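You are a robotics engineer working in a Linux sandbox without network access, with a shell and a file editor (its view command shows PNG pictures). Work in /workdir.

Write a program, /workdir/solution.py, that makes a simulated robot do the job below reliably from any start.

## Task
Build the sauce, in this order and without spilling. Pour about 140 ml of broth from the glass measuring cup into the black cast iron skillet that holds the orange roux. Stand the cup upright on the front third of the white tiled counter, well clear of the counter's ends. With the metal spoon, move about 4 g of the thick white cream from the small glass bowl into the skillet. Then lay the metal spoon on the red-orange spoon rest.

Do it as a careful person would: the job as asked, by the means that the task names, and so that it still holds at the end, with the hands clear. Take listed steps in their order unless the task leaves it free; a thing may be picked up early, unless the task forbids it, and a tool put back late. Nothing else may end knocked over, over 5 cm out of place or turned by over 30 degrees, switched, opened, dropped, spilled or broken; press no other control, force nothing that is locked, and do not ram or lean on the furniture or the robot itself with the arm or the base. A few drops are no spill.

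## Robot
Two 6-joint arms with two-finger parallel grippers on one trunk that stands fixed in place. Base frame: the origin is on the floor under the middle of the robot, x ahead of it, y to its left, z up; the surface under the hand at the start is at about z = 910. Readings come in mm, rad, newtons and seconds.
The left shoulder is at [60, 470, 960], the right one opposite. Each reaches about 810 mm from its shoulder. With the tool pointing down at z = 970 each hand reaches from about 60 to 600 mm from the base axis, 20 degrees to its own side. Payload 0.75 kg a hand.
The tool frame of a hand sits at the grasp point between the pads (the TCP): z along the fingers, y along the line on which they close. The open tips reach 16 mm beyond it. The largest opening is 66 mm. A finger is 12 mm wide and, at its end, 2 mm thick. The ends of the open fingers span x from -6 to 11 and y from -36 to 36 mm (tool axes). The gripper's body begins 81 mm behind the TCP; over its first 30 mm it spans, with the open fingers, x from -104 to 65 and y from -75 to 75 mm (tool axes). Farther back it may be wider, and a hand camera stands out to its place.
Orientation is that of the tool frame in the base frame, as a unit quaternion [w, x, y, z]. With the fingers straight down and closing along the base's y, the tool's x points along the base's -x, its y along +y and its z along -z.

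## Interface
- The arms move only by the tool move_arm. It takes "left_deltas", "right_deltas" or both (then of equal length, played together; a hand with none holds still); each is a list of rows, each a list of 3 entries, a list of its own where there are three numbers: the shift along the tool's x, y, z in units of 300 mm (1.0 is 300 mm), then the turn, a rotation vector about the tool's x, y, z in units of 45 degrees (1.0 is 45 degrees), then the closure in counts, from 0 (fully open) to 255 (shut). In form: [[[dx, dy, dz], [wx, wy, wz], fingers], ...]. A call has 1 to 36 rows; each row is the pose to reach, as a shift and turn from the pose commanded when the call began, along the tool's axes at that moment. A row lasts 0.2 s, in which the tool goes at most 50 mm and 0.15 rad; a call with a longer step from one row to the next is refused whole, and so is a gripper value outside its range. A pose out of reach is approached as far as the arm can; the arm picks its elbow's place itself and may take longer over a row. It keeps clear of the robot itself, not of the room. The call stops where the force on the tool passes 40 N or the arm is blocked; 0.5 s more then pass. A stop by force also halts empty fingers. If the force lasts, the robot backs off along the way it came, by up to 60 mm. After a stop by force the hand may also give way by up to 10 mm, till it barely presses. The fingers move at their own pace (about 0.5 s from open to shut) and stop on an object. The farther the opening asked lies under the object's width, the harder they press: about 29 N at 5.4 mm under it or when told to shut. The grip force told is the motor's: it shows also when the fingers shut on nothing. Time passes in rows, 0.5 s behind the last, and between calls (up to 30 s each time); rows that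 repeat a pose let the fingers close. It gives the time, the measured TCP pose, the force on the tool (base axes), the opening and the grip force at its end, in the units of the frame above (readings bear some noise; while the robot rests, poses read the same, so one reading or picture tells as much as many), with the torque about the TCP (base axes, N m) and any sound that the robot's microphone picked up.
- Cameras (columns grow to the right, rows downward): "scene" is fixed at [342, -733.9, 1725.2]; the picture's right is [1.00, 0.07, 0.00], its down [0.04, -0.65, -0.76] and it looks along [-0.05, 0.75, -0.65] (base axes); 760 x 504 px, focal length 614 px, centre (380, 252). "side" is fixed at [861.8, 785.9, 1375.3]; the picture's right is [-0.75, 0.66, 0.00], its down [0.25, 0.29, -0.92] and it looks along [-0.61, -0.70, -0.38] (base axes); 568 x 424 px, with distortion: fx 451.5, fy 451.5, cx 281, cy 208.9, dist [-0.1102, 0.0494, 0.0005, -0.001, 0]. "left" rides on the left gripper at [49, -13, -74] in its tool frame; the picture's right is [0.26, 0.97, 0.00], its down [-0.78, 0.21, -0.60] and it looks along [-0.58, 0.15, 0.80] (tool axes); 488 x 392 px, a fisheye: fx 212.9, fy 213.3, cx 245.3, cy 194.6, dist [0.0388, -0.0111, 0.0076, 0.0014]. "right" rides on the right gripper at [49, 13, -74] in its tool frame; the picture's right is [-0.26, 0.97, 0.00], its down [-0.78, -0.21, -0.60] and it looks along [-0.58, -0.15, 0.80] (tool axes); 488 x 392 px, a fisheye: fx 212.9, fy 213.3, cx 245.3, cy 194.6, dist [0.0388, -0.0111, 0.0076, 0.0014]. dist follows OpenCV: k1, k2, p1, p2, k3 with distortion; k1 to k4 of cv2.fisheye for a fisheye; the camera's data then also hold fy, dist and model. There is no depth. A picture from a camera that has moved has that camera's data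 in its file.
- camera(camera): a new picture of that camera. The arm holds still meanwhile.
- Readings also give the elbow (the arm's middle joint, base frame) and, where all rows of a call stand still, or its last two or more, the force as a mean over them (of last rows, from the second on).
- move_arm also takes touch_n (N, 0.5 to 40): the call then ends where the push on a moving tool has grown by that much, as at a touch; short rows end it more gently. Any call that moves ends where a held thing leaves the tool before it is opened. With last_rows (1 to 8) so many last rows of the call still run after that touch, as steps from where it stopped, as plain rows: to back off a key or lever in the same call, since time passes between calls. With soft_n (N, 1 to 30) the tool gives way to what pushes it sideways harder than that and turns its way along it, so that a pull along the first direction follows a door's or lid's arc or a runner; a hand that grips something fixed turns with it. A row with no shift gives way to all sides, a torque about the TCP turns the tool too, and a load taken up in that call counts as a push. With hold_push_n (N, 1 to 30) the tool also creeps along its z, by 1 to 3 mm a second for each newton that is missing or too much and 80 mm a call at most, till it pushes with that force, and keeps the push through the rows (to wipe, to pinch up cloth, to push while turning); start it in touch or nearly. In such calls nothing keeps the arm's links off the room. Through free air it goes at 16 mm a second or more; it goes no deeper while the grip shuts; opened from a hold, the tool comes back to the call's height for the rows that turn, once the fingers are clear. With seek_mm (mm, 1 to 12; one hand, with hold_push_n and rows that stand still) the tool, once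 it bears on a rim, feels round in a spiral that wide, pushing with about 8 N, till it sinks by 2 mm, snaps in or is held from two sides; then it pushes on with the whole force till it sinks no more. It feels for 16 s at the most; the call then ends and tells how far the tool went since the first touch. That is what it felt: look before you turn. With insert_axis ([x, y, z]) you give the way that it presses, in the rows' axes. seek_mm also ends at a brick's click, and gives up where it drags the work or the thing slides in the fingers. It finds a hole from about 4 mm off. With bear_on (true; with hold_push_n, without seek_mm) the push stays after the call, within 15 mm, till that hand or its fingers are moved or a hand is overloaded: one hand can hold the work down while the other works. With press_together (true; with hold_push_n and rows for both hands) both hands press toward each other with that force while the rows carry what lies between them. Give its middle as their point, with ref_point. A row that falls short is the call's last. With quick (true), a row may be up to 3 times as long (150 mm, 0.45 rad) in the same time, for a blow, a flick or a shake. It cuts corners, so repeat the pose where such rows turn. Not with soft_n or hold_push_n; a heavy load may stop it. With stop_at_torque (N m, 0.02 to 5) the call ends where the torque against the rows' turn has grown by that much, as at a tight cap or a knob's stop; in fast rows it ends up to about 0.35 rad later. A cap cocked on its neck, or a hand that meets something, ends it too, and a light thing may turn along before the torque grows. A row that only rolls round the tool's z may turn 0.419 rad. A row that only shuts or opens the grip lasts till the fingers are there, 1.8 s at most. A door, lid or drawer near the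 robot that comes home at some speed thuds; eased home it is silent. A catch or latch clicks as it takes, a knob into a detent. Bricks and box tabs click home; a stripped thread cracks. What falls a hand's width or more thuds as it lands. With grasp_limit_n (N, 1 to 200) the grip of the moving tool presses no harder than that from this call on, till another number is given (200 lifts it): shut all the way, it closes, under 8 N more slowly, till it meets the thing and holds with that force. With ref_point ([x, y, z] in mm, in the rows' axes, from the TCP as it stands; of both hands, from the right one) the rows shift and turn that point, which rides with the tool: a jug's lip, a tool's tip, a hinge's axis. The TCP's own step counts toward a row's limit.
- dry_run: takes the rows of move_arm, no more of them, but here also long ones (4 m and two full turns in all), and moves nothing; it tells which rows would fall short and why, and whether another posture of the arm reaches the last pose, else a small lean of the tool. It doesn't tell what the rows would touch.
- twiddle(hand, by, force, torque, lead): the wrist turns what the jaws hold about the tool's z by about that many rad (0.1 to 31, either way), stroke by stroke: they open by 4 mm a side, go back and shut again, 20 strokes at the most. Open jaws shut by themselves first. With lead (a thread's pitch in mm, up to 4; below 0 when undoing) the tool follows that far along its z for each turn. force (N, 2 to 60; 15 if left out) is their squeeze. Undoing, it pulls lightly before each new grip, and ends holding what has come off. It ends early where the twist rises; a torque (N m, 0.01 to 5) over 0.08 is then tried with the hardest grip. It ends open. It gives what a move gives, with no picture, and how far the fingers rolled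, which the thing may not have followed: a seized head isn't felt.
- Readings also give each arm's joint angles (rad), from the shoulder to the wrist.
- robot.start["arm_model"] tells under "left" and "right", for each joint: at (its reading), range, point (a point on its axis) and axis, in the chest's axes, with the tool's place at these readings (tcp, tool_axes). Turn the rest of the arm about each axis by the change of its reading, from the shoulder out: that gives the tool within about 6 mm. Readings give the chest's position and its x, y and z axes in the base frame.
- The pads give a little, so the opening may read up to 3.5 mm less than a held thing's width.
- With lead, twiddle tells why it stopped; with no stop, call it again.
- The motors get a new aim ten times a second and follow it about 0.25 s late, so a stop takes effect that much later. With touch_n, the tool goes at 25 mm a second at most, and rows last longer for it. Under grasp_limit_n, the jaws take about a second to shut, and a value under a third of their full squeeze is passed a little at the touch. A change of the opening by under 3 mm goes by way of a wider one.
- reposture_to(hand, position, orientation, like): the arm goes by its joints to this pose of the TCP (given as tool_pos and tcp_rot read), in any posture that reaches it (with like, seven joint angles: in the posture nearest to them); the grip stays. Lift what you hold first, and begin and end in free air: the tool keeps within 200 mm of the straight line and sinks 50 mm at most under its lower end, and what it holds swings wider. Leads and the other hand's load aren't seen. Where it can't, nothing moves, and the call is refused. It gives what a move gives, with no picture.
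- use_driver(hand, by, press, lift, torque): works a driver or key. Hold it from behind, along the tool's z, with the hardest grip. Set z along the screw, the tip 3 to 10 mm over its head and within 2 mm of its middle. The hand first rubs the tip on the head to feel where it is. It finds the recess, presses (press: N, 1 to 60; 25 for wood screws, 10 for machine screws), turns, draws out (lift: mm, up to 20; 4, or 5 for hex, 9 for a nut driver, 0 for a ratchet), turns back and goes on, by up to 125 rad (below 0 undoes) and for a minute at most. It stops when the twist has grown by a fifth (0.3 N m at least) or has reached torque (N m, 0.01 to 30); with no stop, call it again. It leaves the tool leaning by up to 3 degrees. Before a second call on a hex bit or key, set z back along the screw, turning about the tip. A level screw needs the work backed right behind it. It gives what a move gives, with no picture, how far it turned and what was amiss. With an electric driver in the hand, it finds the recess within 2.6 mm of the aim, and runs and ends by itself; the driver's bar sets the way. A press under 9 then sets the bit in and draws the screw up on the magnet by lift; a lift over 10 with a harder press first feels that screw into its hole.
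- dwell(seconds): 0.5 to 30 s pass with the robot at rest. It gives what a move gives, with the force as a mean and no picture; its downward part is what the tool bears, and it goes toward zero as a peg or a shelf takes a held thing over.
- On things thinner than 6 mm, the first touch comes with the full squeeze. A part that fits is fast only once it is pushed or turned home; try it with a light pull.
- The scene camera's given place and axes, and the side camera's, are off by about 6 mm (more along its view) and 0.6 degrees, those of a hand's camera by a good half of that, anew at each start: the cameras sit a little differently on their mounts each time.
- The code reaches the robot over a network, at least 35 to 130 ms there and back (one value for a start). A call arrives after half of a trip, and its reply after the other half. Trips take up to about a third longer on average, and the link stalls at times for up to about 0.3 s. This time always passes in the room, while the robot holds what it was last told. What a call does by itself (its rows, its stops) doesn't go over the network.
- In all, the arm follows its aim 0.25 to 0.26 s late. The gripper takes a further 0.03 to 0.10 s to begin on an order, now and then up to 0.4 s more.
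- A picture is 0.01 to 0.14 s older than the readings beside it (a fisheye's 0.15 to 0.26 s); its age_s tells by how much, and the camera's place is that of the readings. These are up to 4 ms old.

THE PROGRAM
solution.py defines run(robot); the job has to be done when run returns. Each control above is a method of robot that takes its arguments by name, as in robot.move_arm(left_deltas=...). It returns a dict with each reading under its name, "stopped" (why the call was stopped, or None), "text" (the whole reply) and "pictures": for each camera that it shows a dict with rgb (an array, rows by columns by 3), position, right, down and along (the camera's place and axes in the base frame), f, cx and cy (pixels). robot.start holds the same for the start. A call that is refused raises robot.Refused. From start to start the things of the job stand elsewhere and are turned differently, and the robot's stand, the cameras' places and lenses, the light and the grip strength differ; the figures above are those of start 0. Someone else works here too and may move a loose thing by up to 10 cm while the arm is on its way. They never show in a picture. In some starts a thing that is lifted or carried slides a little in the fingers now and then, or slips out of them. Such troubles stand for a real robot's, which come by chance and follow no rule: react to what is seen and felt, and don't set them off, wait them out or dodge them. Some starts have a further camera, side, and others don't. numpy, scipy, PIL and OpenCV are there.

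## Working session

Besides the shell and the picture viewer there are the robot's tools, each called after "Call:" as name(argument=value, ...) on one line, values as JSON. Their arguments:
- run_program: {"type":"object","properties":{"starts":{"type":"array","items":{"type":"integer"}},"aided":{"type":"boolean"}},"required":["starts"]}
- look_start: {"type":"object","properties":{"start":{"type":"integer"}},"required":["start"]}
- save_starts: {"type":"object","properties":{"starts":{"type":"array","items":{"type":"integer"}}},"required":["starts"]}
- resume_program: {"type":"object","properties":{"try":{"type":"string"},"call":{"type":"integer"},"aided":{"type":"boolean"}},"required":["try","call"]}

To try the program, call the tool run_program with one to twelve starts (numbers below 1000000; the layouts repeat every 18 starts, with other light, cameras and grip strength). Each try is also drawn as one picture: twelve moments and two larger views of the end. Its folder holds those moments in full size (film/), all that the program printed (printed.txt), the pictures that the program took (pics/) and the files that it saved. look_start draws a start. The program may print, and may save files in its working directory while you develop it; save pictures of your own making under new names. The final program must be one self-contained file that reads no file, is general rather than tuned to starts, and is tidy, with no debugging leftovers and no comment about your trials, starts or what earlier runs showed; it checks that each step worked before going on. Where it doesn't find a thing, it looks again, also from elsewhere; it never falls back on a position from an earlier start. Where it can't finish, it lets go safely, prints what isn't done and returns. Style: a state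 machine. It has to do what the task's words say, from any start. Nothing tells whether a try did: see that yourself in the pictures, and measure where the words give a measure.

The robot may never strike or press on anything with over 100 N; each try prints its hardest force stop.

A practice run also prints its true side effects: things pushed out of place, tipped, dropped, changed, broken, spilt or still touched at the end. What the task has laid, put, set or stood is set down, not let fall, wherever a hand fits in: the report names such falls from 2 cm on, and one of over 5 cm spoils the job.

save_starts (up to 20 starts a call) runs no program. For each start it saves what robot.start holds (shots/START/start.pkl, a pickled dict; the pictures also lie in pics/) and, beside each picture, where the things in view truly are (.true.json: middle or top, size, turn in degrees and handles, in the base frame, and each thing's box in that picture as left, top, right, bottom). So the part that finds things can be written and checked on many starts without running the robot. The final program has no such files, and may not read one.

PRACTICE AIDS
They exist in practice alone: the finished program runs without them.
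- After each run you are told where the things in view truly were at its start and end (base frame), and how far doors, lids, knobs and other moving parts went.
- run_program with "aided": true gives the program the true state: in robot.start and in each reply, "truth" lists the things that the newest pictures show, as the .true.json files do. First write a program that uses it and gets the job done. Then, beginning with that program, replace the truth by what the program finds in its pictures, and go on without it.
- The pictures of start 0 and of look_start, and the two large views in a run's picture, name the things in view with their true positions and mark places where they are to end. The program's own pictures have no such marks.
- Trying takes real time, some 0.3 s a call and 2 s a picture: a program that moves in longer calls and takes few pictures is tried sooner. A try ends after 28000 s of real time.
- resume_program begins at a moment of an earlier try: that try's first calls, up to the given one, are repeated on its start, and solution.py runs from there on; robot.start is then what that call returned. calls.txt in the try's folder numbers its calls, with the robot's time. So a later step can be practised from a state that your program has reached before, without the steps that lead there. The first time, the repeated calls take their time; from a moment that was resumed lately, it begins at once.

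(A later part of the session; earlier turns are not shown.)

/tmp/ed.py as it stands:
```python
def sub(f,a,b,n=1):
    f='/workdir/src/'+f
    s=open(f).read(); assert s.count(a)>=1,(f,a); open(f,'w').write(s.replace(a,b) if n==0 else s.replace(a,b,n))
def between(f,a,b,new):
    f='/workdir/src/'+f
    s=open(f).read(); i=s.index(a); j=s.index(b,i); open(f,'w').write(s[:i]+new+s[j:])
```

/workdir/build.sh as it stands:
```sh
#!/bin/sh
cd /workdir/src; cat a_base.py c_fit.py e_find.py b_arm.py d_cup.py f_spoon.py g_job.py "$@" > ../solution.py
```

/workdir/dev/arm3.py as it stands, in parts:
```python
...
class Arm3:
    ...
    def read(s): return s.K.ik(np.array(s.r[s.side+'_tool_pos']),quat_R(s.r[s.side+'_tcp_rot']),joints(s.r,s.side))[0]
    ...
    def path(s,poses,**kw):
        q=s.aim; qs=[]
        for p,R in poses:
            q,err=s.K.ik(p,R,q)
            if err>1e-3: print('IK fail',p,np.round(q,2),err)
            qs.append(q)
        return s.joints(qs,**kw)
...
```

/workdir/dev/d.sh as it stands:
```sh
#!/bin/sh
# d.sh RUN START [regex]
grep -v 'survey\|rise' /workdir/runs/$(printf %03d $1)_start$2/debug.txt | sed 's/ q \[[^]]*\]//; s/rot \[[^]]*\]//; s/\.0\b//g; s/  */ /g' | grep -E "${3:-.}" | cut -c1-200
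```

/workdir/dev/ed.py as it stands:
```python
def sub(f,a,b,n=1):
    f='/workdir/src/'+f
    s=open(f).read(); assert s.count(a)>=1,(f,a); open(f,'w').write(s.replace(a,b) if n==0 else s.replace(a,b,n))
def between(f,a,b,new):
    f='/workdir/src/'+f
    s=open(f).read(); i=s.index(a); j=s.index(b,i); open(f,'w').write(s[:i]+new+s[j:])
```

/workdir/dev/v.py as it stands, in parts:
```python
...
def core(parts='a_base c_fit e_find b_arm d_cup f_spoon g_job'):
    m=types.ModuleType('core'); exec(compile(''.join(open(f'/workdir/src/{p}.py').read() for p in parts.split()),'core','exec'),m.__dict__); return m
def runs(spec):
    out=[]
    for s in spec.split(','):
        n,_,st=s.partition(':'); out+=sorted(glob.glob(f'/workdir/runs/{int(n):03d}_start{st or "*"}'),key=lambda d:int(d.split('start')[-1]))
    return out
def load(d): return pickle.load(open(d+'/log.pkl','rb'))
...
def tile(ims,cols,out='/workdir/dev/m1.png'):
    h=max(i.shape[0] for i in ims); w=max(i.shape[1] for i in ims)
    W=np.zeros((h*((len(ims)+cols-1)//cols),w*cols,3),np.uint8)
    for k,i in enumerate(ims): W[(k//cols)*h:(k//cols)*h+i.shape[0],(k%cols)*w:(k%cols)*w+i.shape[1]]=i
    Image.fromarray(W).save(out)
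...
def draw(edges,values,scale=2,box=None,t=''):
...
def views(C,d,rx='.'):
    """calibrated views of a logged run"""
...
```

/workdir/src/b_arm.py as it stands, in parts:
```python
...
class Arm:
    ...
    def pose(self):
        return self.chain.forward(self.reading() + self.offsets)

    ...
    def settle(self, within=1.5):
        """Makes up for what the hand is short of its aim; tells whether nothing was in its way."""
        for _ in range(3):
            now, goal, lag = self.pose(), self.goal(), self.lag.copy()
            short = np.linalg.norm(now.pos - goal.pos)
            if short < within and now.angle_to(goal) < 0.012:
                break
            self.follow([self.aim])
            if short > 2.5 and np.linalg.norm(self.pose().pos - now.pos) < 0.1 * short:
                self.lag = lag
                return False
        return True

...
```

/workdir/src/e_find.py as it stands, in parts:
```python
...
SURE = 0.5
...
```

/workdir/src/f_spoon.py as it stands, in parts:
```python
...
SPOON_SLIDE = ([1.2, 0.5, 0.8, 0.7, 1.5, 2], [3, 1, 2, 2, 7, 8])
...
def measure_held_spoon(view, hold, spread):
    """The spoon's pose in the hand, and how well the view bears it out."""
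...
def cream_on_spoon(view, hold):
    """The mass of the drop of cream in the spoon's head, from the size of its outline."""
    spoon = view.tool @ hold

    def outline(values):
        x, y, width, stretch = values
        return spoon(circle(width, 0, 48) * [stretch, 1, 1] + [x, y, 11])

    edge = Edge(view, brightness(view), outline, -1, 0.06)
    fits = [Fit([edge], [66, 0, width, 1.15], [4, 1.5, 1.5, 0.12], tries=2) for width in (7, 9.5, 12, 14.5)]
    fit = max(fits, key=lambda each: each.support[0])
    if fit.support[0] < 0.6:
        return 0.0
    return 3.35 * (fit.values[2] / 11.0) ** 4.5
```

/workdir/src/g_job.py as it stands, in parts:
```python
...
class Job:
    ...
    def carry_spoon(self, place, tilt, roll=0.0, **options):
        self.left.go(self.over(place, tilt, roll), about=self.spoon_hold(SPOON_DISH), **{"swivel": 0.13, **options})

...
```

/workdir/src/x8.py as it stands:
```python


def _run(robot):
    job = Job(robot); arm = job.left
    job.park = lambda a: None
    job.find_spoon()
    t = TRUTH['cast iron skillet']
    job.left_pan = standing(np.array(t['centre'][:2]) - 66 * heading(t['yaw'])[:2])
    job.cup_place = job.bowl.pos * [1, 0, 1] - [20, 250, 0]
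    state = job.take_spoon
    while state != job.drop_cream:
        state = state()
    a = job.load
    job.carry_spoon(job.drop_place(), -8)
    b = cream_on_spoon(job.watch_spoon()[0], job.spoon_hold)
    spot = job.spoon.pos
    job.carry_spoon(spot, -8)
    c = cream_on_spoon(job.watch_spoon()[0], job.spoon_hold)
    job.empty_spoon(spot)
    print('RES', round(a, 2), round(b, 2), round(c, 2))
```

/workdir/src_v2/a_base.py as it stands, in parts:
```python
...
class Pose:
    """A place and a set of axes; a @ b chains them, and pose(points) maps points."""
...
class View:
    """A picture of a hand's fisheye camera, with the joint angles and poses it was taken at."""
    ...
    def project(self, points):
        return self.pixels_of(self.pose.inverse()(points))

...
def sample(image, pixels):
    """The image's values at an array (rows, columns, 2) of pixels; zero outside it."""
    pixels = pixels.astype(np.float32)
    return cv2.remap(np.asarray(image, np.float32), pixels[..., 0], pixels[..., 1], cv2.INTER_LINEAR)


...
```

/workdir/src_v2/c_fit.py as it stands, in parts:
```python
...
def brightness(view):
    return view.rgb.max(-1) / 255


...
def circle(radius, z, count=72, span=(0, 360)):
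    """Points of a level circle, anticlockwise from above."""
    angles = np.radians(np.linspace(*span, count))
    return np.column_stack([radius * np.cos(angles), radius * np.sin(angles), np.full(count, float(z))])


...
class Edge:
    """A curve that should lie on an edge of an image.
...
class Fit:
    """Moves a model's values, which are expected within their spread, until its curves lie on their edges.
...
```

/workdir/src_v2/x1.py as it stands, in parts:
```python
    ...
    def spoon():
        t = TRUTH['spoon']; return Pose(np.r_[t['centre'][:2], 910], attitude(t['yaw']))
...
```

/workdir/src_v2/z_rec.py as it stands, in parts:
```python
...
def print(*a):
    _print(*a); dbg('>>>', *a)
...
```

```bash
cd /workdir; python - <<'E'
import sys; sys.path.insert(0,'dev')
from ed import *
sub('b_arm.py','< 0.1 * short','< 0.2 * short')
E
dev/d.sh 43 22 | grep -v '^ \[pic\|stops so far: ., the hardest at 52 N.\]' | sed -n '92,150p' | cut -c1-165; echo; dev/d.sh 43 101 | grep -v '^ \[pic' | sed -n '18,34p' | cut -c1-165;  dev/d.sh 43 3 'spoon 0|load|dipped'
```

```text
 #111 t=158.4 w2 l pinch_spoon aim [361.9 329.9 927.6] err [-0.1 0.2 0.1] F [-5.8, 0.4, 0.3] w 21.2 ([351, 326, 919], 9, 0, 910)
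 #112 t=159.6 w3 l pinch_spoon aim [362.1 328.7 928.4] err [ 0.1 -0. -0.8] F [-10.4, 17, 27.4] w 24.1 ([351, 326, 919], 9, 0, 910)
 #113 t=160.6 w6 l pinch_spoon aim [362.1 328.7 928.4] err [-0.1 0.2 -0.8] F [-1, 9.2, 14.5] w 23.8 ([351, 326, 919], 9, 0, 910)
 # 114 ['stops so far: 4, the hardest at 52 N', 'stopped in row 1 (left hand): the force on the tool passed its limit at 40 N (the readings are from after the stop);
 #114 t=161.4 w2 l pinch_spoon aim [361.4 327.9 928. ] err [0. 0. 0.] F [0.4, -1.2, -0.9] w 14.2 ([351, 324, 919], 8, 0, 910)
 #115 t=162.6 w3 l pinch_spoon aim [361.4 327.9 928. ] err [ 0.1 0.4 -0.1] F [-2.6, -0.7, -0.4] w 22.3 ([351, 323, 919], 8, 4, 909)
 #116 t=163.8 w3 l pinch_spoon aim [362.1 328.7 930.4] err [-2.3 -2.1 -2.8] F [-3, 10.4, 3] w 22.9 ([351, 323, 919], 8, 4, 909)
 #117 t=164.9 w2 l pinch_spoon aim [362.1 328.7 930.4] err [-2.7 -2.6 -2.7] F [-2.8, 8.2, 2.6] w 22.6 ([351, 323, 919], 8, 4, 909)
 #118 t=165.9 w3 l pinch_spoon aim [362.1 328.7 930.4] err [-2.6 -2.7 -2.7] F [-9.4, 4.8, 5.3] w 22.3 ([351, 323, 919], 8, 4, 909)
 #119 t=166.9 w2 l pinch_spoon aim [362.1 328.7 930.4] err [-1.7 -2.2 -2.6] F [-3.3, -0.6, 3.9] w 22.3 ([351, 323, 919], 8, 4, 909)
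 #120 t=168.5 w4 l pinch_spoon aim [362.1 328.7 930.4] err [-1.5 -2. -2.7] F [-2.3, 0.6, 4.5] w 3.2 ([351, 324, 919], 8, 1, 910)
 #121 t=169.9 w7 l pinch_spoon aim [362.1 328.7 948.5] err [ -4. 0.9 -13.8] F [1.6, -0.6, -11.2] w 3.2 ([348, 327, 926], 9, 1, 915)
spoon 0.96 3.2 [92.89 -0.95 17.38] -2.04 -0.28
 #123 t=171.9 w5 l pinch_spoon aim [ 362.1 328.7 1045. ] err [-1.2 -1.4 -5.1] F [2.7, -0.1, -9.3] w 3.2 ([351, 324, 1031], 9, 1, 1022)
 #124 t=173.3 w4 l scoop.watch_bowl.move_left aim [ 335.3 282.9 1047.6] err [-0.4 -0.3 -0. ] F [-7.7, 7.8, -6.4] w 3.2 ([325, 280, 1040], 5, 9, 1016)
spoon 0.96 3.2 [92.8 -0.93 17.38] -2.1 -0.41
 #126 t=175.3 w5 l scoop.watch_bowl aim [ 325.4 217. 1028.8] err [1.6 2.2 1.9] F [-9.7, 9.8, -6.8] w 3.2 ([316, 218, 1025], -4, 19, 985)
 #127 t=176.7 w4 l scoop.watch_bowl aim [ 333.7 216.3 1003.4] err [1.7 2.3 0.9] F [-12.6, 9.5, -5.9] w 3.2 ([324, 218, 1000], -4, 31, 943)
spoon 0.91 3.2 [92.84 -0.83 17.61] -2.28 -0.36
bowl 0.66 [-0.01 -1.48 -1.46]
 #129 t=180.2 w14 l scoop.dip aim [336.7 214.8 975.3] err [-0.8 0.8 -1.8] F [1.5, -1.8, -5.9] w 3.2 ([324, 215, 969], -4, 32, 911)
dipped 927.98 925.8 938.68
 #130 t=183 w24 l scoop.dip aim [328.7 215.4 996.9] err [-0.2 0.7 -4.2] F [8.5, -12, 0.5] w 3.2 ([320, 214, 982], -4, 11, 955)
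spoon 0.88 3.2 [92.82 -0.63 17.18] -2.01 -0.58
load 0
 #132 t=186.3 w18 l scoop.watch_bowl aim [ 333.7 215.1 1002. ] err [-0.2 -0.3 -0.1] F [-12, 9.4, -5.7] w 3.2 ([322, 214, 998], -4, 32, 940)
spoon 0.9 3.2 [92.73 -0.59 17.73] -2.42 -0.57
bowl 0.62 [-0.07 0.61 2.87]
 #134 t=189.9 w20 l scoop.dip aim [336.7 215.3 973.9] err [-0.1 -0.2 -1.5] F [-1.7, 1.3, -8.8] w 3.2 ([325, 214, 968], -4, 32, 910)
dipped 925.98 925.01 941.56
 #135 t=192.7 w23 l scoop.dip aim [328.8 216. 999.9] err [ 0. 1.7 -2.3] F [7.7, -11.6, 1.4] w 3.2 ([320, 216, 987], -4, 12, 959)
spoon 0.88 3.2 [92.76 -0.55 16.84] -1.86 -0.86
load 8.19
 #137 t=196 w14 l scoop.watch_bowl aim [ 333.7 215.6 1005. ] err [-0.1 0.5 0.4] F [-13, 9.5, -5.7] w 3.2 ([322, 215, 1001], -4, 31, 944)
spoon 0.95 3.2 [92.72 -0.5 17.21] -2.09 -0.85
bowl 0.54 [0.02 0.16 0.09]
 #139 t=199.5 w21 l scoop.dip aim [336.7 215.5 975.3] err [-0.2 1.6 -0.7] F [0.9, -2, -4.7] w 3.2 ([324, 216, 970], -4, 32, 913)
dipped 927.98 927.02 941.65
 #140 t=202.3 w16 l scoop.dip aim [ 328.8 216.1 1000. ] err [-1. 1.7 -3.4] F [7.9, -12.7, 0.4] w 3.5 ([319, 216, 986], -4, 12, 957)
spoon 0.86 3.5 [92.73 -0.38 16.39] -1.6 -0.66
load 4.88
 #142 t=205.6 w11 l scoop.watch_bowl aim [ 333.8 215.7 1005.1] err [-1.1 0.7 0.8] F [-12.6, 8.9, -6.5] w 3.5 ([321, 216, 1001], -4, 31, 945)
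spoon 0.92 3.5 [92.66 -0.42 16.79] -1.87 -0.69
bowl 0.79 [ 0.05 -0.59 -3.01]
 #144 t=209.2 w17 l scoop.dip aim [336.9 214.8 975.8] err [ 0.7 0.1 -2.2] F [-2.7, 1.8, -8.5] w 3.5 ([325, 214, 969], -4, 32, 912)
dipped 928.42 925.76 938.64
 #145 t=212 w22 l scoop.dip aim [328.9 215.5 997.1] err [ 1.9 0.1 -4.5] F [8.7, -13.1, 0.3] w 3.5 ([322, 214, 981], -4, 12, 953)
spoon 0.86 3.5 [92.62 -0.29 16.13] -1.46 -0.74
load 5.82
 #147 t=215.3 w15 l scoop.watch_bowl aim [ 333.9 215.1 1002.1] err [ 0.1 -1. 0.1] F [-12.5, 10.5, -6.7] w 3.5 ([322, 213, 997], -4, 31, 940)
spoon 0.89 3.5 [92.56 -0.29 16.74] -1.88 -0.42
bowl 0.57 [-0.15 0.82 3.18]
 #149 t=218.8 w19 l scoop.dip aim [336.9 215.6 976.7] err [-0. 0.5 -0.2] F [-4.5, 2.4, -6.8] w 3.5 ([325, 216, 972], -4, 31, 915)
dipped 929.33 929.29 941.82
 #150 t=221.7 w17 l scoop.dip aim [ 328.8 216.3 1000.3] err [-1. 1.1 -4. ] F [6.7, -8.1, -2.8] w 3.5 ([319, 216, 985], -4, 12, 956)
spoon 0.88 3.5 [92.58 -0.24 15.94] -1.43 -0.29
load 3.76
 #152 t=224.6 w8 l drop_cream.carry_spoon aim [ 285.8 68.6 1031.6] err [-1.7 0.9 -1.6] F [-4.8, 15.8, -6.6] w 3.5 ([275, 70, 1019], -23, 7, 999)
spoon 0.79 3.5 [92.51 -0.1 16.87] -1.97 -0.5

>>> scoop: the spoon has turned in the fingers
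 #30 t=46.1 w4 l let_go.put_spoon_back.move_left aim [ 333.9 322.8 1055. ] err [-0.9 0.8 -2.7] F [-8, 6.4, -9.3] w 3 ([321, 324, 1057], 12, 54, 975)
 #31 t=50.4 w10 l let_go.put_spoon_back.move_left aim [ 407.8 410.9 1057.1] err [0.4 0.7 0.9] F [-19.4, 4.1, -8.8] w 3 ([403, 409, 1063], 155, 44, 990)
 #32 t=51.6 w6 l let_go.put_spoon_back.move_left aim [ 407.8 410.9 1057.1] err [0.7 0.9 0.7] F [2.7, 0.3, 6.5] w 3 ([403, 409, 1063], 155, 44, 990)
 #33 t=54.7 w8 l let_go.put_spoon_back aim [407.8 410.9 949.1] err [ 0.3 -0.9 3.4] F [5, -0.9, 9.1] w 2.9 ([404, 408, 953], 155, 27, 902)
 #34 t=56.5 w4 l let_go.put_spoon_back aim [407.8 410.9 926.1] err [ 1.2 -0.5 1.1] F [5, -1.3, 8.3] w 2.2 ([404, 409, 925], 155, 6, 907)
 #35 t=57.9 w6 l let_go.put_spoon_back aim [407.8 410.9 926.1] err [ 1. -0. 0.3] F [4.1, -1.6, 9.6] w 18.2 ([405, 408, 919], 155, 0, 910)
 #36 t=60 w4 l let_go.put_spoon_back aim [407.8 410.9 980. ] err [-0.5 0.8 -5.5] F [0.7, 0, -9] w 18.2 ([405, 408, 919], 155, 0, 910)
 #37 t=61.6 w3 l let_go.put_spoon_back aim [ 407.8 410.9 1060. ] err [ 0.1 -1.2 -1.6] F [-1.8, 0.4, -8.2] w 65.9 ([405, 408, 919], 155, 0, 910)
 #50 t=85.9 w19 l take_spoon.look_at_spoon.move_left aim [ 408.3 411.4 1057.9] err [0.1 1.2 0.5] F [-15.2, 2.2, -6.8] w 65.9 ([405, 408, 919], 155, 0, 910)
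 #51 t=87.1 w6 l take_spoon.look_at_spoon.move_left aim [ 408.3 411.4 1057.9] err [0.1 0.4 0.3] F [-12.1, 3, -4.2] w 65.9 ([405, 408, 919], 155, 0, 910)
lying 130 0.84 [412.15 409.56 909.09] 154.77 [390.06 259.14 908.16] 24.54 0
 #53 t=89.2 w4 l take_spoon.<genexpr>.look_at_spoon.move_left aim [408.1 411.5 971.9] err [-0.2 -0.2 0.6] F [3, -1.2, 5.9] w 22.1 ([332, 415, 919], 155, 0, 910)
lying 45 0.5 [358.8 413.96 909.98] 154.16 [390.06 259.14 908.16] 25.02 0
 #55 t=91.5 w4 l take_spoon aim [ 408.1 411.5 1040. ] err [ 0.1 -0.3 -2.9] F [-1.1, -0.1, -9.1] w 22.1 ([314, 416, 919], 155, 0, 910)
 #56 t=92.9 w6 l take_spoon.look_at_spoon.move_left aim [ 354.8 415.9 1057.7] err [ 1. -0.1 1.4] F [17.1, -3.1, 4.6] w 65.9 ([314, 416, 919], 155, 0, 910)
lying 130 0.78 [320.81 418.48 909.52] 154.39 [390.06 259.14 908.16] 45.4 0
spoon 0.8 3.1 [94.91 -0.84 15.94] -1.72 -2.2
spoon 0.93 3.1 [94.73 -0.8 15.18] -1.42 -2.07
spoon 0.8 3.1 [94.77 -0.83 15.29] -1.57 -1.95
dipped 929.96 930.06 940.66
spoon 0.76 3.4 [94.7 -0.78 15.27] -1.7 -1.65
load 3.57
spoon 0.52 3.4 [94.62 -0.55 14.57] -1.09 -2.51
load 3.6
spoon 0.72 3.4 [94.62 -0.82 14.78] -1.34 -2.71
spoon 0.89 3.4 [94.7 -0.9 14.82] -1.43 -2.94
spoon 0.78 3.4 [94.66 -0.77 15.25] -1.82 -2.29
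```

```bash
cd /workdir/dev; cat > t54.py <<'E'
from v import *
C=core(); ims=[]; R=[]
for d in runs(sys.argv[1]):
    V=views(C,d,'l:.*watch_spoon')
    for k,v in enumerate(V):
        tag=v.e['tag']
        if 'spoon_hold' not in v.e['job']: continue
        kind='load' if tag in('scoop.watch_spoon','drop_cream.watch_spoon','watch_spoon') else 'empty' if 'empty' in tag else None
        if not kind: continue
        hold,_=C.measure_held_spoon(v,C.Pose(*v.e['job']['spoon_hold']),C.SPOON_SLIDE[0]); spoon=v.tool@hold
        def outline(x): return spoon(C.circle(x[2],0,48)*[x[3],1,1]+[x[0],x[1],11])
        E=C.Edge(v,C.brightness(v),outline,-1,0.06)
        f=max([C.Fit([E],[66,0,w,1.15],[4,1.5,1.5,0.12],tries=2) for w in (7,9.5,12,14.5)],key=lambda f:f.support[0])
        R.append(dict(run=d[-12:],name=v.name,kind=kind,tag=tag,rgb=v.rgb.astype(np.uint8),pic=v.e['pic'],angles=v.angles,pose=(v.pose.pos,v.pose.rot),spoon=(spoon.pos,spoon.rot),clear=v.clear,values=f.values,s=f.support[0]))
        if kind=='load' and f.support[0]<0.63 or kind=='empty' and f.support[0]>0.52:
            c=v.project(spoon([66,0,11])); ims.append(draw([E],f.values,2,(c[0]-50,0,c[0]+50,110),f"{v.name[:6]} {kind[0]} {3.35*(f.values[2]/11)**4.5:.1f} s{f.support[0]:.2f}"))
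pickle.dump(R,open('drops.pkl','wb')); print(len(R),len(ims)); tile(ims[:36],9)
for k in('load','empty'): print(k,np.round(sorted(r['s'] for r in R if r['kind']==k),2))
E
python t54.py 36,37,38,40,41,42,43
```

```text
141 6
load [0.55 0.57 0.59 0.59 0.62 0.64 0.64 0.64 0.64 0.65 0.66 0.66 0.66 0.66 0.66 0.66 0.66 0.67 0.67 0.67 0.67 0.68 0.68 0.68 0.68 0.68 0.69 0.69 0.7  0.7  0.7  0.7  0.7  0.7  0.7  0.71 0.71 0.71 0.71 0.71 0.72 0.72 0.72
 0.72 0.72 0.72 0.72 0.72 0.73 0.73 0.73 0.73 0.73 0.73 0.73 0.73 0.73 0.73 0.73 0.73 0.74 0.74 0.74 0.74 0.75 0.75 0.75 0.75 0.76 0.76 0.76 0.76 0.76 0.77 0.77 0.77 0.77 0.77 0.77 0.78 0.78 0.78 0.78 0.78 0.79 0.79
 0.79 0.8  0.8  0.8  0.82 0.82 0.82 0.83 0.83 0.83 0.84 0.84 0.85 0.85 0.86 0.86 0.86 0.91 0.91 0.92 0.94 0.98 0.98]
empty [0.23 0.24 0.25 0.28 0.28 0.28 0.29 0.32 0.32 0.34 0.35 0.35 0.36 0.37 0.38 0.38 0.38 0.38 0.39 0.39 0.41 0.41 0.42 0.42 0.42 0.42 0.43 0.43 0.43 0.44 0.44 1.  ]
```

View /workdir/dev/m1.png

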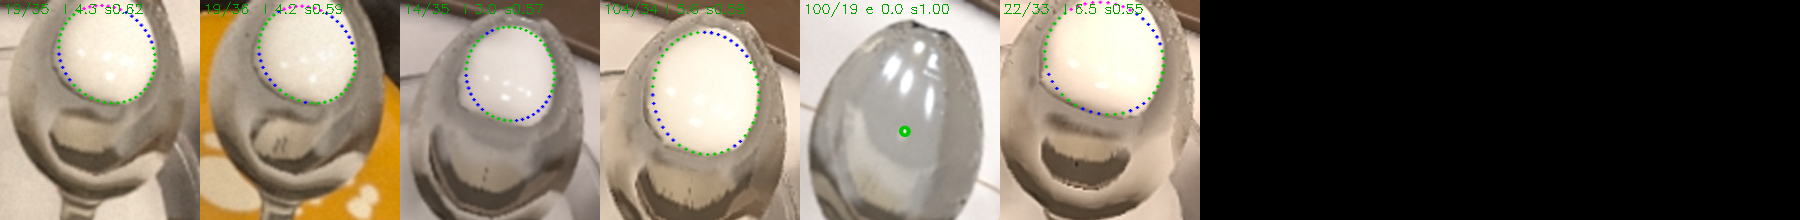

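```bash
cd /workdir/dev; cat > t55.py <<'E'
from v import *
C=core(); R=pickle.load(open('drops.pkl','rb')); ims=[]
truth={'106':4,'14':4,'104':4,'100':5,'102':4,'105':5,'2':4}
last=None
for r in R:
    if r['kind']!='load': continue
    v=C.View(r['pic'],r['angles']); v.pose=C.Pose(*r['pose']); sp=C.Pose(*r['spoon']); x0,y0,w,k=r['values']
    # radial edge search around the fitted ellipse
    a=np.linspace(0,2*np.pi,48,endpoint=False); rr=np.linspace(0.7,1.35,40)
    P=np.stack([x0+np.outer(np.cos(a),rr)*w*k,y0+np.outer(np.sin(a),rr)*w,np.full((48,40),11.)],-1)
    px=v.project(sp(P)); b=C.sample(cv2.GaussianBlur(C.brightness(v),(0,0),.7),px); ok=C.sample(v.lit,px)>.99
    fall=(b[:,:-4]-b[:,4:])*ok[:,4:]; i=fall.argmax(1); good=fall.max(1)>0.03
    rad=np.where(good,rr[i+2],1.0); rad=np.median([np.roll(rad,s) for s in range(-2,3)],0)
    area=np.pi*w*w*k*np.mean(rad**2)
    key=r['run']
    if key!=last: print('\n',key,truth.get(key.split('start')[-1]) if '042' in key else '',end=' ')
    last=key
    print(f"| {r['tag'][0]} x{x0:.0f} {3.35*(w/11)**4.5:.1f} {4*(np.pi*w*w*k/540)**1.8:.1f} {4*(area/540)**1.8:.1f}",end=' ')
E
python t55.py
```

```text
 /036_start10  | s x72 5.7 5.9 6.2 | s x77 3.0 2.9 3.1 | s x75 4.0 4.2 4.3 | d x75 4.1 4.4 4.4 
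 /036_start14  | s x72 5.9 4.4 4.7 | s x77 2.1 1.7 1.8 | s x72 4.8 3.6 4.0 | d x75 6.6 5.3 4.9 
 /036_start19  | s x78 2.4 2.2 2.1 | s x73 5.1 3.6 3.8 | s x73 4.3 3.7 4.1 | d x72 4.2 3.5 3.9 
 /036_start22  | s x72 5.1 3.6 3.6 | s x74 3.7 2.9 2.9 | d x74 3.6 2.8 2.8 
 /036_start23  | s x77 2.1 2.2 2.2 | s x75 5.0 3.6 3.7 | d x75 4.2 3.6 3.8 
 /036_start26  | s x75 0.0 0.1 0.1 
 /036_start30  | s x75 0.7 0.7 0.7 | s x77 3.4 2.9 2.7 | s x73 5.4 3.8 4.2 | s x72 3.7 2.7 2.9 | d x72 3.6 2.6 2.9 
 s/040_start2  | s x74 5.7 5.3 5.6 | s x75 5.1 4.8 4.7 | d x75 4.7 4.6 5.3 
 /040_start10  | s x74 4.9 4.8 5.2 | d x74 5.0 5.0 5.0 
 /040_start14  | s x72 7.2 5.8 6.3 | s x78 3.0 2.9 3.5 | s x74 4.6 4.7 4.9 | d x68 3.1 2.7 2.7 
 /040_start21  | s x76 3.4 3.8 4.0 | s x74 4.9 5.3 5.3 | d x75 4.5 4.7 5.3 
 /040_start26  | s x76 2.5 2.6 2.6 | s x75 4.0 3.7 3.6 | d x75 4.0 3.6 3.6 
 /040_start30  | s x74 4.9 4.9 5.3 | d x74 4.8 4.8 5.2 
 /041_start22  | s x77 2.6 2.2 2.1 | s x72 7.7 5.3 5.4 | s x76 4.1 3.1 3.1 | d x76 4.0 3.0 3.0 
 041_start100  | s x76 3.6 3.2 3.3 | d x76 3.6 3.2 3.3 
 041_start101  | s x75 3.5 3.9 4.0 | s x76 4.1 3.9 4.2 | d x76 4.0 3.9 4.2 
 041_start102  | s x72 4.8 4.9 4.9 | d x72 4.8 4.7 4.8 
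 041_start103  | s x75 4.1 4.2 4.8 | d x75 4.1 4.2 5.2 
 041_start104  | s x76 3.5 3.6 3.8 | s x74 5.6 5.0 5.7 | s x73 8.1 6.8 6.8 | s x76 3.5 3.8 4.1 | d x76 3.5 3.7 4.1 
 041_start105  | s x76 4.0 3.6 4.1 | d x76 3.8 3.6 4.1 
 041_start106  | s x73 6.2 5.0 5.5 | s x71 8.0 7.4 6.8 | s x78 2.1 2.4 2.7 | s x74 5.6 4.9 5.1 | s x75 4.4 4.5 5.2 | d x68 1.9 2.1 2.2 
 s/042_start2 4 | s x74 4.1 4.0 4.2 | w x73 4.0 3.9 4.0 | w x73 4.1 3.9 4.0 
 /042_start14 4 | s x76 3.6 3.6 3.7 | w x76 3.3 3.4 3.7 | w x76 3.6 3.4 3.7 
 042_start100 5 | s x76 3.1 3.0 3.2 | s x76 3.2 3.2 3.6 | s x75 4.7 4.5 4.8 | w x76 5.3 5.0 5.1 | w x75 5.1 4.7 4.6 
 042_start102 4 | s x77 2.5 2.6 3.0 | s x75 4.6 4.2 4.4 | w x75 4.3 4.1 4.2 | w x72 5.3 4.5 4.6 
 042_start104 4 | s x76 3.2 3.2 3.8 | s x75 4.0 3.9 5.0 | w x75 3.9 3.9 4.4 | w x75 3.7 3.8 4.4 
 042_start105 5 | s x74 4.2 4.3 4.4 | w x74 4.2 4.4 4.8 | w x74 4.1 4.5 4.5 
 042_start106 4 | s x71 10.4 9.7 9.4 | s x77 2.4 2.5 2.7 | s x74 4.4 4.0 4.3 | w x74 4.5 4.0 4.2 | w x74 4.5 4.0 4.3 
 s/043_start3  | s x76 3.6 3.6 3.3 | d x76 3.6 3.7 3.3 
 /043_start20  | s x74 5.8 5.6 6.7 | s x76 3.5 2.9 3.1 | d x76 3.5 2.7 3.2 
 /043_start22  | s x72 6.5 4.5 4.8 | s x71 8.2 5.8 6.0 | s x73 4.9 4.7 4.7 | s x73 5.8 4.8 5.0 | s x76 3.8 2.9 2.8 | d x75 3.0 2.5 2.7 
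 043_start101  | s x76 3.0 3.3 3.8 | s x75 7.1 6.1 5.7 | s x76 3.6 3.6 4.0 | d x75 3.5 3.5 3.9 
```

```bash
cd /workdir; python - <<'E'
import sys; sys.path.insert(0,'dev')
from ed import *
s=open('src/f_spoon.py').read(); i=s.index('    edge = Edge(view, brightness(view), outline, -1, 0.06)')
open('src/f_spoon.py','w').write(s[:i]+'''    edge = Edge(view, brightness(view), outline, -1, 0.06)
    fits = [Fit([edge], [71, 0, width, 1.25], [4, 1.5, 1.5, 0.12], tries=2) for width in (7, 9.5, 12, 14.5)]
    fit = max(fits, key=lambda each: each.support[0])
    area = np.pi * abs(fit.values[3]) * fit.values[2] ** 2
    return 4.1 * (area / 540) ** 1.8 if fit.support[0] > SURE else 0.0
''')
sub('f_spoon.py','from the size of its outline','from the area of its outline')
E
cd dev; cat > t56.py <<'E'
from v import *
C=core(); R=pickle.load(open('drops.pkl','rb')); ims=[]; last=None; F=C.Fit; got=[]
class G(F):
    def __init__(s,*a,**k): F.__init__(s,*a,**k); got.append(s)
C.Fit=G
for r in R:
    v=C.View(r['pic'],r['angles']); v.pose=C.Pose(*r['pose']); v.tool=C.Pose(*r['spoon']); v.clear=r['clear']; got.clear()
    m=C.cream_on_spoon(v,C.Pose([0,0,0])); f=max(got,key=lambda f:f.support[0])
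    if r['run']!=last: print('\n',r['run'],end=' ')
    last=r['run']; print(f"| {r['kind'][0]} {m:.1f} k{f.values[3]:.2f} s{f.support[0]:.2f}",end=' ')
    if r['tag'].startswith('drop_cream.watch') :
        c=v.project(v.tool([66,0,11])); ims.append(draw(f.edges,f.values,2,(c[0]-50,0,c[0]+50,110),f"{r['name'][:6]} {m:.1f} k{f.values[3]:.2f}"))
tile(ims[:27],9)
E
python t56.py
```

```text
 /036_start10 | l 6.2 k1.42 s0.67 | l 3.0 k1.25 s0.72 | l 4.4 k1.36 s0.84 | l 4.5 k1.37 s0.87 | e 0.0 k1.24 s0.41 
 /036_start14 | l 4.7 k1.23 s0.69 | l 2.3 k1.23 s0.76 | l 5.4 k1.29 s0.77 | l 5.4 k1.29 s0.77 | e 0.0 k1.31 s0.35 
 /036_start19 | l 2.3 k1.19 s0.82 | l 4.1 k1.17 s0.77 | l 5.1 k1.27 s0.68 | l 4.1 k1.30 s0.66 | e 0.0 k1.30 s0.32 
 /036_start22 | l 4.1 k1.18 s0.93 | l 3.1 k1.19 s0.97 | l 3.0 k1.18 s0.98 | e 9.6 k1.37 s0.50 
 /036_start23 | l 2.3 k1.25 s0.92 | l 3.9 k1.14 s0.78 | l 3.8 k1.23 s0.76 | e 0.0 k1.26 s0.31 
 /036_start26 | l 0.1 k1.29 s0.80 
 /036_start30 | l 0.7 k1.14 s0.84 | e 0.0 k1.29 s0.37 | l 3.0 k1.21 s0.79 | l 5.3 k1.35 s0.74 | l 4.7 k1.30 s0.79 | l 4.5 k1.31 s0.79 | e 0.0 k1.39 s0.42 
 s/040_start2 | l 5.5 k1.32 s0.76 | l 4.9 k1.30 s0.81 | l 4.8 k1.30 s0.80 | e 0.0 k1.34 s0.43 
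 /040_start10 | l 4.9 k1.33 s0.91 | l 5.1 k1.33 s0.91 | e 0.0 k1.33 s0.44 
 /040_start14 | l 6.2 k1.37 s0.71 | l 4.2 k1.41 s0.63 | l 4.9 k1.36 s0.75 | l 2.7 k1.18 s0.83 | e 0.0 k1.29 s0.47 
 /040_start21 | l 3.9 k1.40 s0.70 | l 5.1 k1.39 s0.67 | l 5.1 k1.37 s0.68 | e 0.0 k1.31 s0.42 
 /040_start26 | l 2.6 k1.29 s0.87 | l 3.9 k1.26 s0.74 | l 3.8 k1.26 s0.73 | e 0.2 k1.26 s0.51 
 /040_start30 | l 5.7 k1.44 s0.73 | l 5.7 k1.44 s0.74 | e 0.0 k1.24 s0.45 
 /041_start22 | l 2.3 k1.18 s0.84 | l 7.2 k1.36 s0.71 | l 3.4 k1.18 s0.76 | l 3.4 k1.16 s0.75 | e 0.0 k1.43 s0.47 
 041_start100 | l 3.3 k1.25 s0.86 | l 3.2 k1.25 s0.85 | e 0.0 k1.30 s0.42 
 041_start101 | l 3.9 k1.40 s0.66 | l 3.9 k1.32 s0.64 | l 4.2 k1.27 s0.65 | e 0.0 k1.39 s0.46 
 041_start102 | l 5.0 k1.35 s0.76 | l 4.9 k1.33 s0.77 | e 0.0 k1.39 s0.40 
 041_start103 | l 4.2 k1.34 s0.67 | l 4.3 k1.35 s0.67 | e 0.0 k1.28 s0.68 
 041_start104 | l 3.7 k1.30 s0.79 | l 5.7 k1.32 s0.64 | l 7.0 k1.30 s0.70 | l 3.7 k1.38 s0.70 | l 3.8 k1.35 s0.70 | e 0.0 k1.26 s0.45 
 041_start105 | l 3.7 k1.29 s0.75 | l 3.7 k1.29 s0.74 | e 0.0 k1.28 s0.45 
 041_start106 | l 5.2 k1.38 s0.68 | l 7.7 k1.39 s0.72 | l 2.4 k1.31 s0.75 | l 5.1 k1.28 s0.72 | l 4.6 k1.34 s0.74 | l 2.2 k1.28 s0.80 | e 0.0 k1.39 s0.39 
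 s/042_start2 | l 4.2 k1.32 s0.80 | l 4.0 k1.30 s0.79 | l 3.9 k1.31 s0.79 | e 0.0 k1.29 s0.34 
 /042_start14 | l 3.6 k1.31 s0.77 | l 3.5 k1.30 s0.76 | l 3.5 k1.31 s0.75 | e 0.0 k1.35 s0.41 
 042_start100 | l 3.1 k1.26 s0.72 | l 4.6 k1.43 s0.69 | l 4.9 k1.29 s0.71 | l 5.3 k1.31 s0.73 | l 5.3 k1.41 s0.74 | e 0.1 k1.32 s0.52 
 042_start102 | l 2.8 k1.31 s0.73 | l 4.3 k1.29 s0.84 | l 4.2 k1.29 s0.82 | l 4.7 k1.26 s0.77 | e 0.0 k1.29 s0.73 
 042_start104 | l 3.3 k1.30 s0.67 | l 3.9 k1.36 s0.70 | l 4.2 k1.28 s0.77 | l 3.9 k1.33 s0.70 | e 0.0 k1.18 s0.47 
 042_start105 | l 4.5 k1.35 s0.80 | l 4.6 k1.35 s0.77 | l 4.7 k1.38 s0.83 | e 0.1 k1.28 s0.53 
 042_start106 | l 8.5 k1.37 s0.60 | l 2.6 k1.28 s0.78 | l 4.1 k1.29 s0.73 | l 4.1 k1.29 s0.73 | l 4.2 k1.26 s0.72 | e 0.0 k1.28 s0.38 
 s/043_start3 | l 3.8 k1.34 s0.73 | l 3.8 k1.32 s0.69 | e 0.0 k1.31 s0.38 
 /043_start20 | l 5.8 k1.34 s0.76 | l 2.9 k1.17 s0.71 | l 3.4 k1.22 s0.72 | e 0.0 k1.29 s0.79 
 /043_start22 | l 6.8 k1.43 s0.75 | l 6.2 k1.22 s0.68 | l 4.8 k1.31 s0.78 | l 5.4 k1.31 s0.79 | l 3.1 k1.16 s0.73 | l 3.0 k1.16 s0.72 | e 0.0 k1.27 s0.39 
 043_start101 | l 3.4 k1.35 s0.73 | l 6.2 k1.30 s0.74 | l 3.7 k1.31 s0.68 | l 3.5 k1.32 s0.69 | e 0.0 k1.29 s0.79 
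```

View /workdir/dev/m1.png

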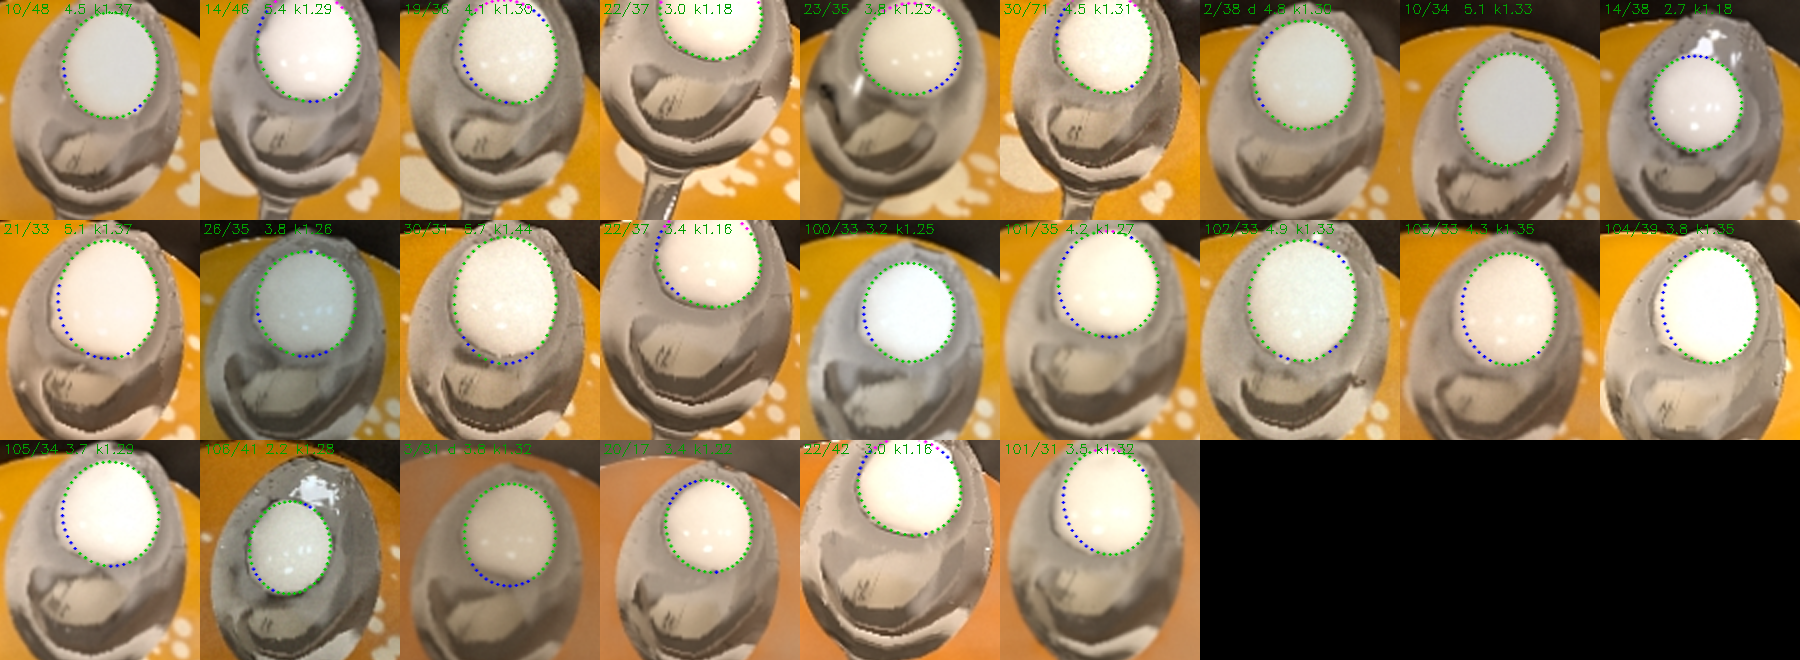

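```bash
cd /workdir; python - <<'E'
import sys; sys.path.insert(0,'dev')
from ed import *
sub('f_spoon.py','[71, 0, width, 1.25], [4, 1.5, 1.5, 0.12]','[71, 0, width, 1.3], [4, 1.5, 1.5, 0.05]')
sub('f_spoon.py','if fit.support[0] > SURE else','if fit.support[0] > 0.55 else')
s=open('src/x8.py').read()
s=s.replace("""    job.carry_spoon(spot, -8)
""","""    job.carry_spoon(spot, -8)
    job.carry_spoon(spot, -28, hold=20)
    job.carry_spoon(spot, -8)
""")
open('src/x8.py','w').write(s)
E
cd dev; python t56.py | sed 's/ k1\.[0-9]*//g' | cut -c1-170; cd ..; ./build.sh z_rec.py x8.py
```

```text
 /036_start10 | l 6.0 s0.63 | l 3.7 s0.70 | l 4.3 s0.83 | l 4.5 s0.84 | e 0.0 s0.41 
 /036_start14 | l 4.9 s0.69 | l 2.3 s0.77 | l 5.5 s0.77 | l 5.5 s0.76 | e 0.0 s0.36 
 /036_start19 | l 2.4 s0.76 | l 4.8 s0.69 | l 5.7 s0.69 | l 5.4 s0.67 | e 0.0 s0.32 
 /036_start22 | l 4.9 s0.89 | l 3.4 s0.93 | l 3.5 s0.92 | e 0.0 s0.46 
 /036_start23 | l 2.3 s0.91 | l 4.0 s0.76 | l 3.8 s0.76 | e 0.0 s0.30 
 /036_start26 | l 0.1 s0.81 
 /036_start30 | l 0.9 s0.72 | e 0.0 s0.36 | l 3.1 s0.77 | l 5.1 s0.70 | l 4.6 s0.81 | l 4.6 s0.81 | e 0.0 s0.37 
 s/040_start2 | l 5.6 s0.75 | l 4.9 s0.81 | l 4.9 s0.80 | e 0.0 s0.42 
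 /040_start10 | l 4.9 s0.91 | l 5.1 s0.91 | e 0.0 s0.45 
 /040_start14 | l 6.2 s0.70 | l 3.8 s0.59 | l 4.8 s0.76 | l 2.8 s0.81 | e 0.0 s0.49 
 /040_start21 | l 3.6 s0.66 | l 4.9 s0.69 | l 4.9 s0.66 | e 0.0 s0.42 
 /040_start26 | l 2.7 s0.88 | l 3.9 s0.73 | l 3.8 s0.73 | e 0.0 s0.51 
 /040_start30 | l 5.0 s0.70 | l 4.9 s0.72 | e 0.0 s0.46 
 /041_start22 | l 2.3 s0.79 | l 6.8 s0.64 | l 3.2 s0.71 | l 3.1 s0.74 | e 0.0 s0.41 
 041_start100 | l 3.3 s0.85 | l 3.3 s0.85 | e 0.0 s0.43 
 041_start101 | l 4.0 s0.66 | l 3.9 s0.64 | l 4.3 s0.65 | e 0.0 s0.42 
 041_start102 | l 5.0 s0.76 | l 4.8 s0.77 | e 0.0 s0.39 
 041_start103 | l 4.2 s0.67 | l 4.3 s0.66 | e 0.0 s0.68 
 041_start104 | l 3.6 s0.79 | l 5.7 s0.64 | l 7.0 s0.70 | l 3.8 s0.70 | l 3.8 s0.70 | e 0.0 s0.44 
 041_start105 | l 3.7 s0.74 | l 3.7 s0.74 | e 0.0 s0.45 
 041_start106 | l 5.9 s0.65 | l 7.3 s0.70 | l 2.4 s0.75 | l 5.2 s0.70 | l 4.5 s0.74 | l 2.2 s0.80 | e 0.0 s0.32 
 s/042_start2 | l 4.2 s0.80 | l 4.0 s0.79 | l 3.9 s0.79 | e 0.0 s0.37 
 /042_start14 | l 3.7 s0.78 | l 3.5 s0.76 | l 3.5 s0.75 | e 0.0 s0.40 
 042_start100 | l 3.1 s0.71 | l 3.4 s0.66 | l 4.7 s0.72 | l 5.3 s0.74 | l 4.8 s0.73 | e 0.0 s0.52 
 042_start102 | l 2.8 s0.73 | l 4.4 s0.84 | l 4.3 s0.82 | l 4.8 s0.76 | e 0.0 s0.73 
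 042_start104 | l 3.4 s0.67 | l 4.3 s0.73 | l 4.2 s0.77 | l 4.0 s0.69 | e 0.0 s0.43 
 042_start105 | l 4.4 s0.81 | l 4.5 s0.78 | l 4.6 s0.82 | e 0.0 s0.53 
 042_start106 | l 8.6 s0.60 | l 2.7 s0.78 | l 4.2 s0.74 | l 4.1 s0.73 | l 4.2 s0.73 | e 0.0 s0.38 
 s/043_start3 | l 3.7 s0.73 | l 3.8 s0.69 | e 0.0 s0.39 
 /043_start20 | l 5.8 s0.77 | l 3.4 s0.70 | l 3.0 s0.72 | e 0.0 s0.80 
 /043_start22 | l 6.3 s0.60 | l 6.8 s0.68 | l 4.8 s0.78 | l 5.5 s0.80 | l 3.3 s0.64 | l 3.2 s0.64 | e 0.0 s0.39 
 043_start101 | l 3.5 s0.73 | l 6.2 s0.74 | l 3.7 s0.68 | l 3.5 s0.69 | e 0.0 s0.79 
```

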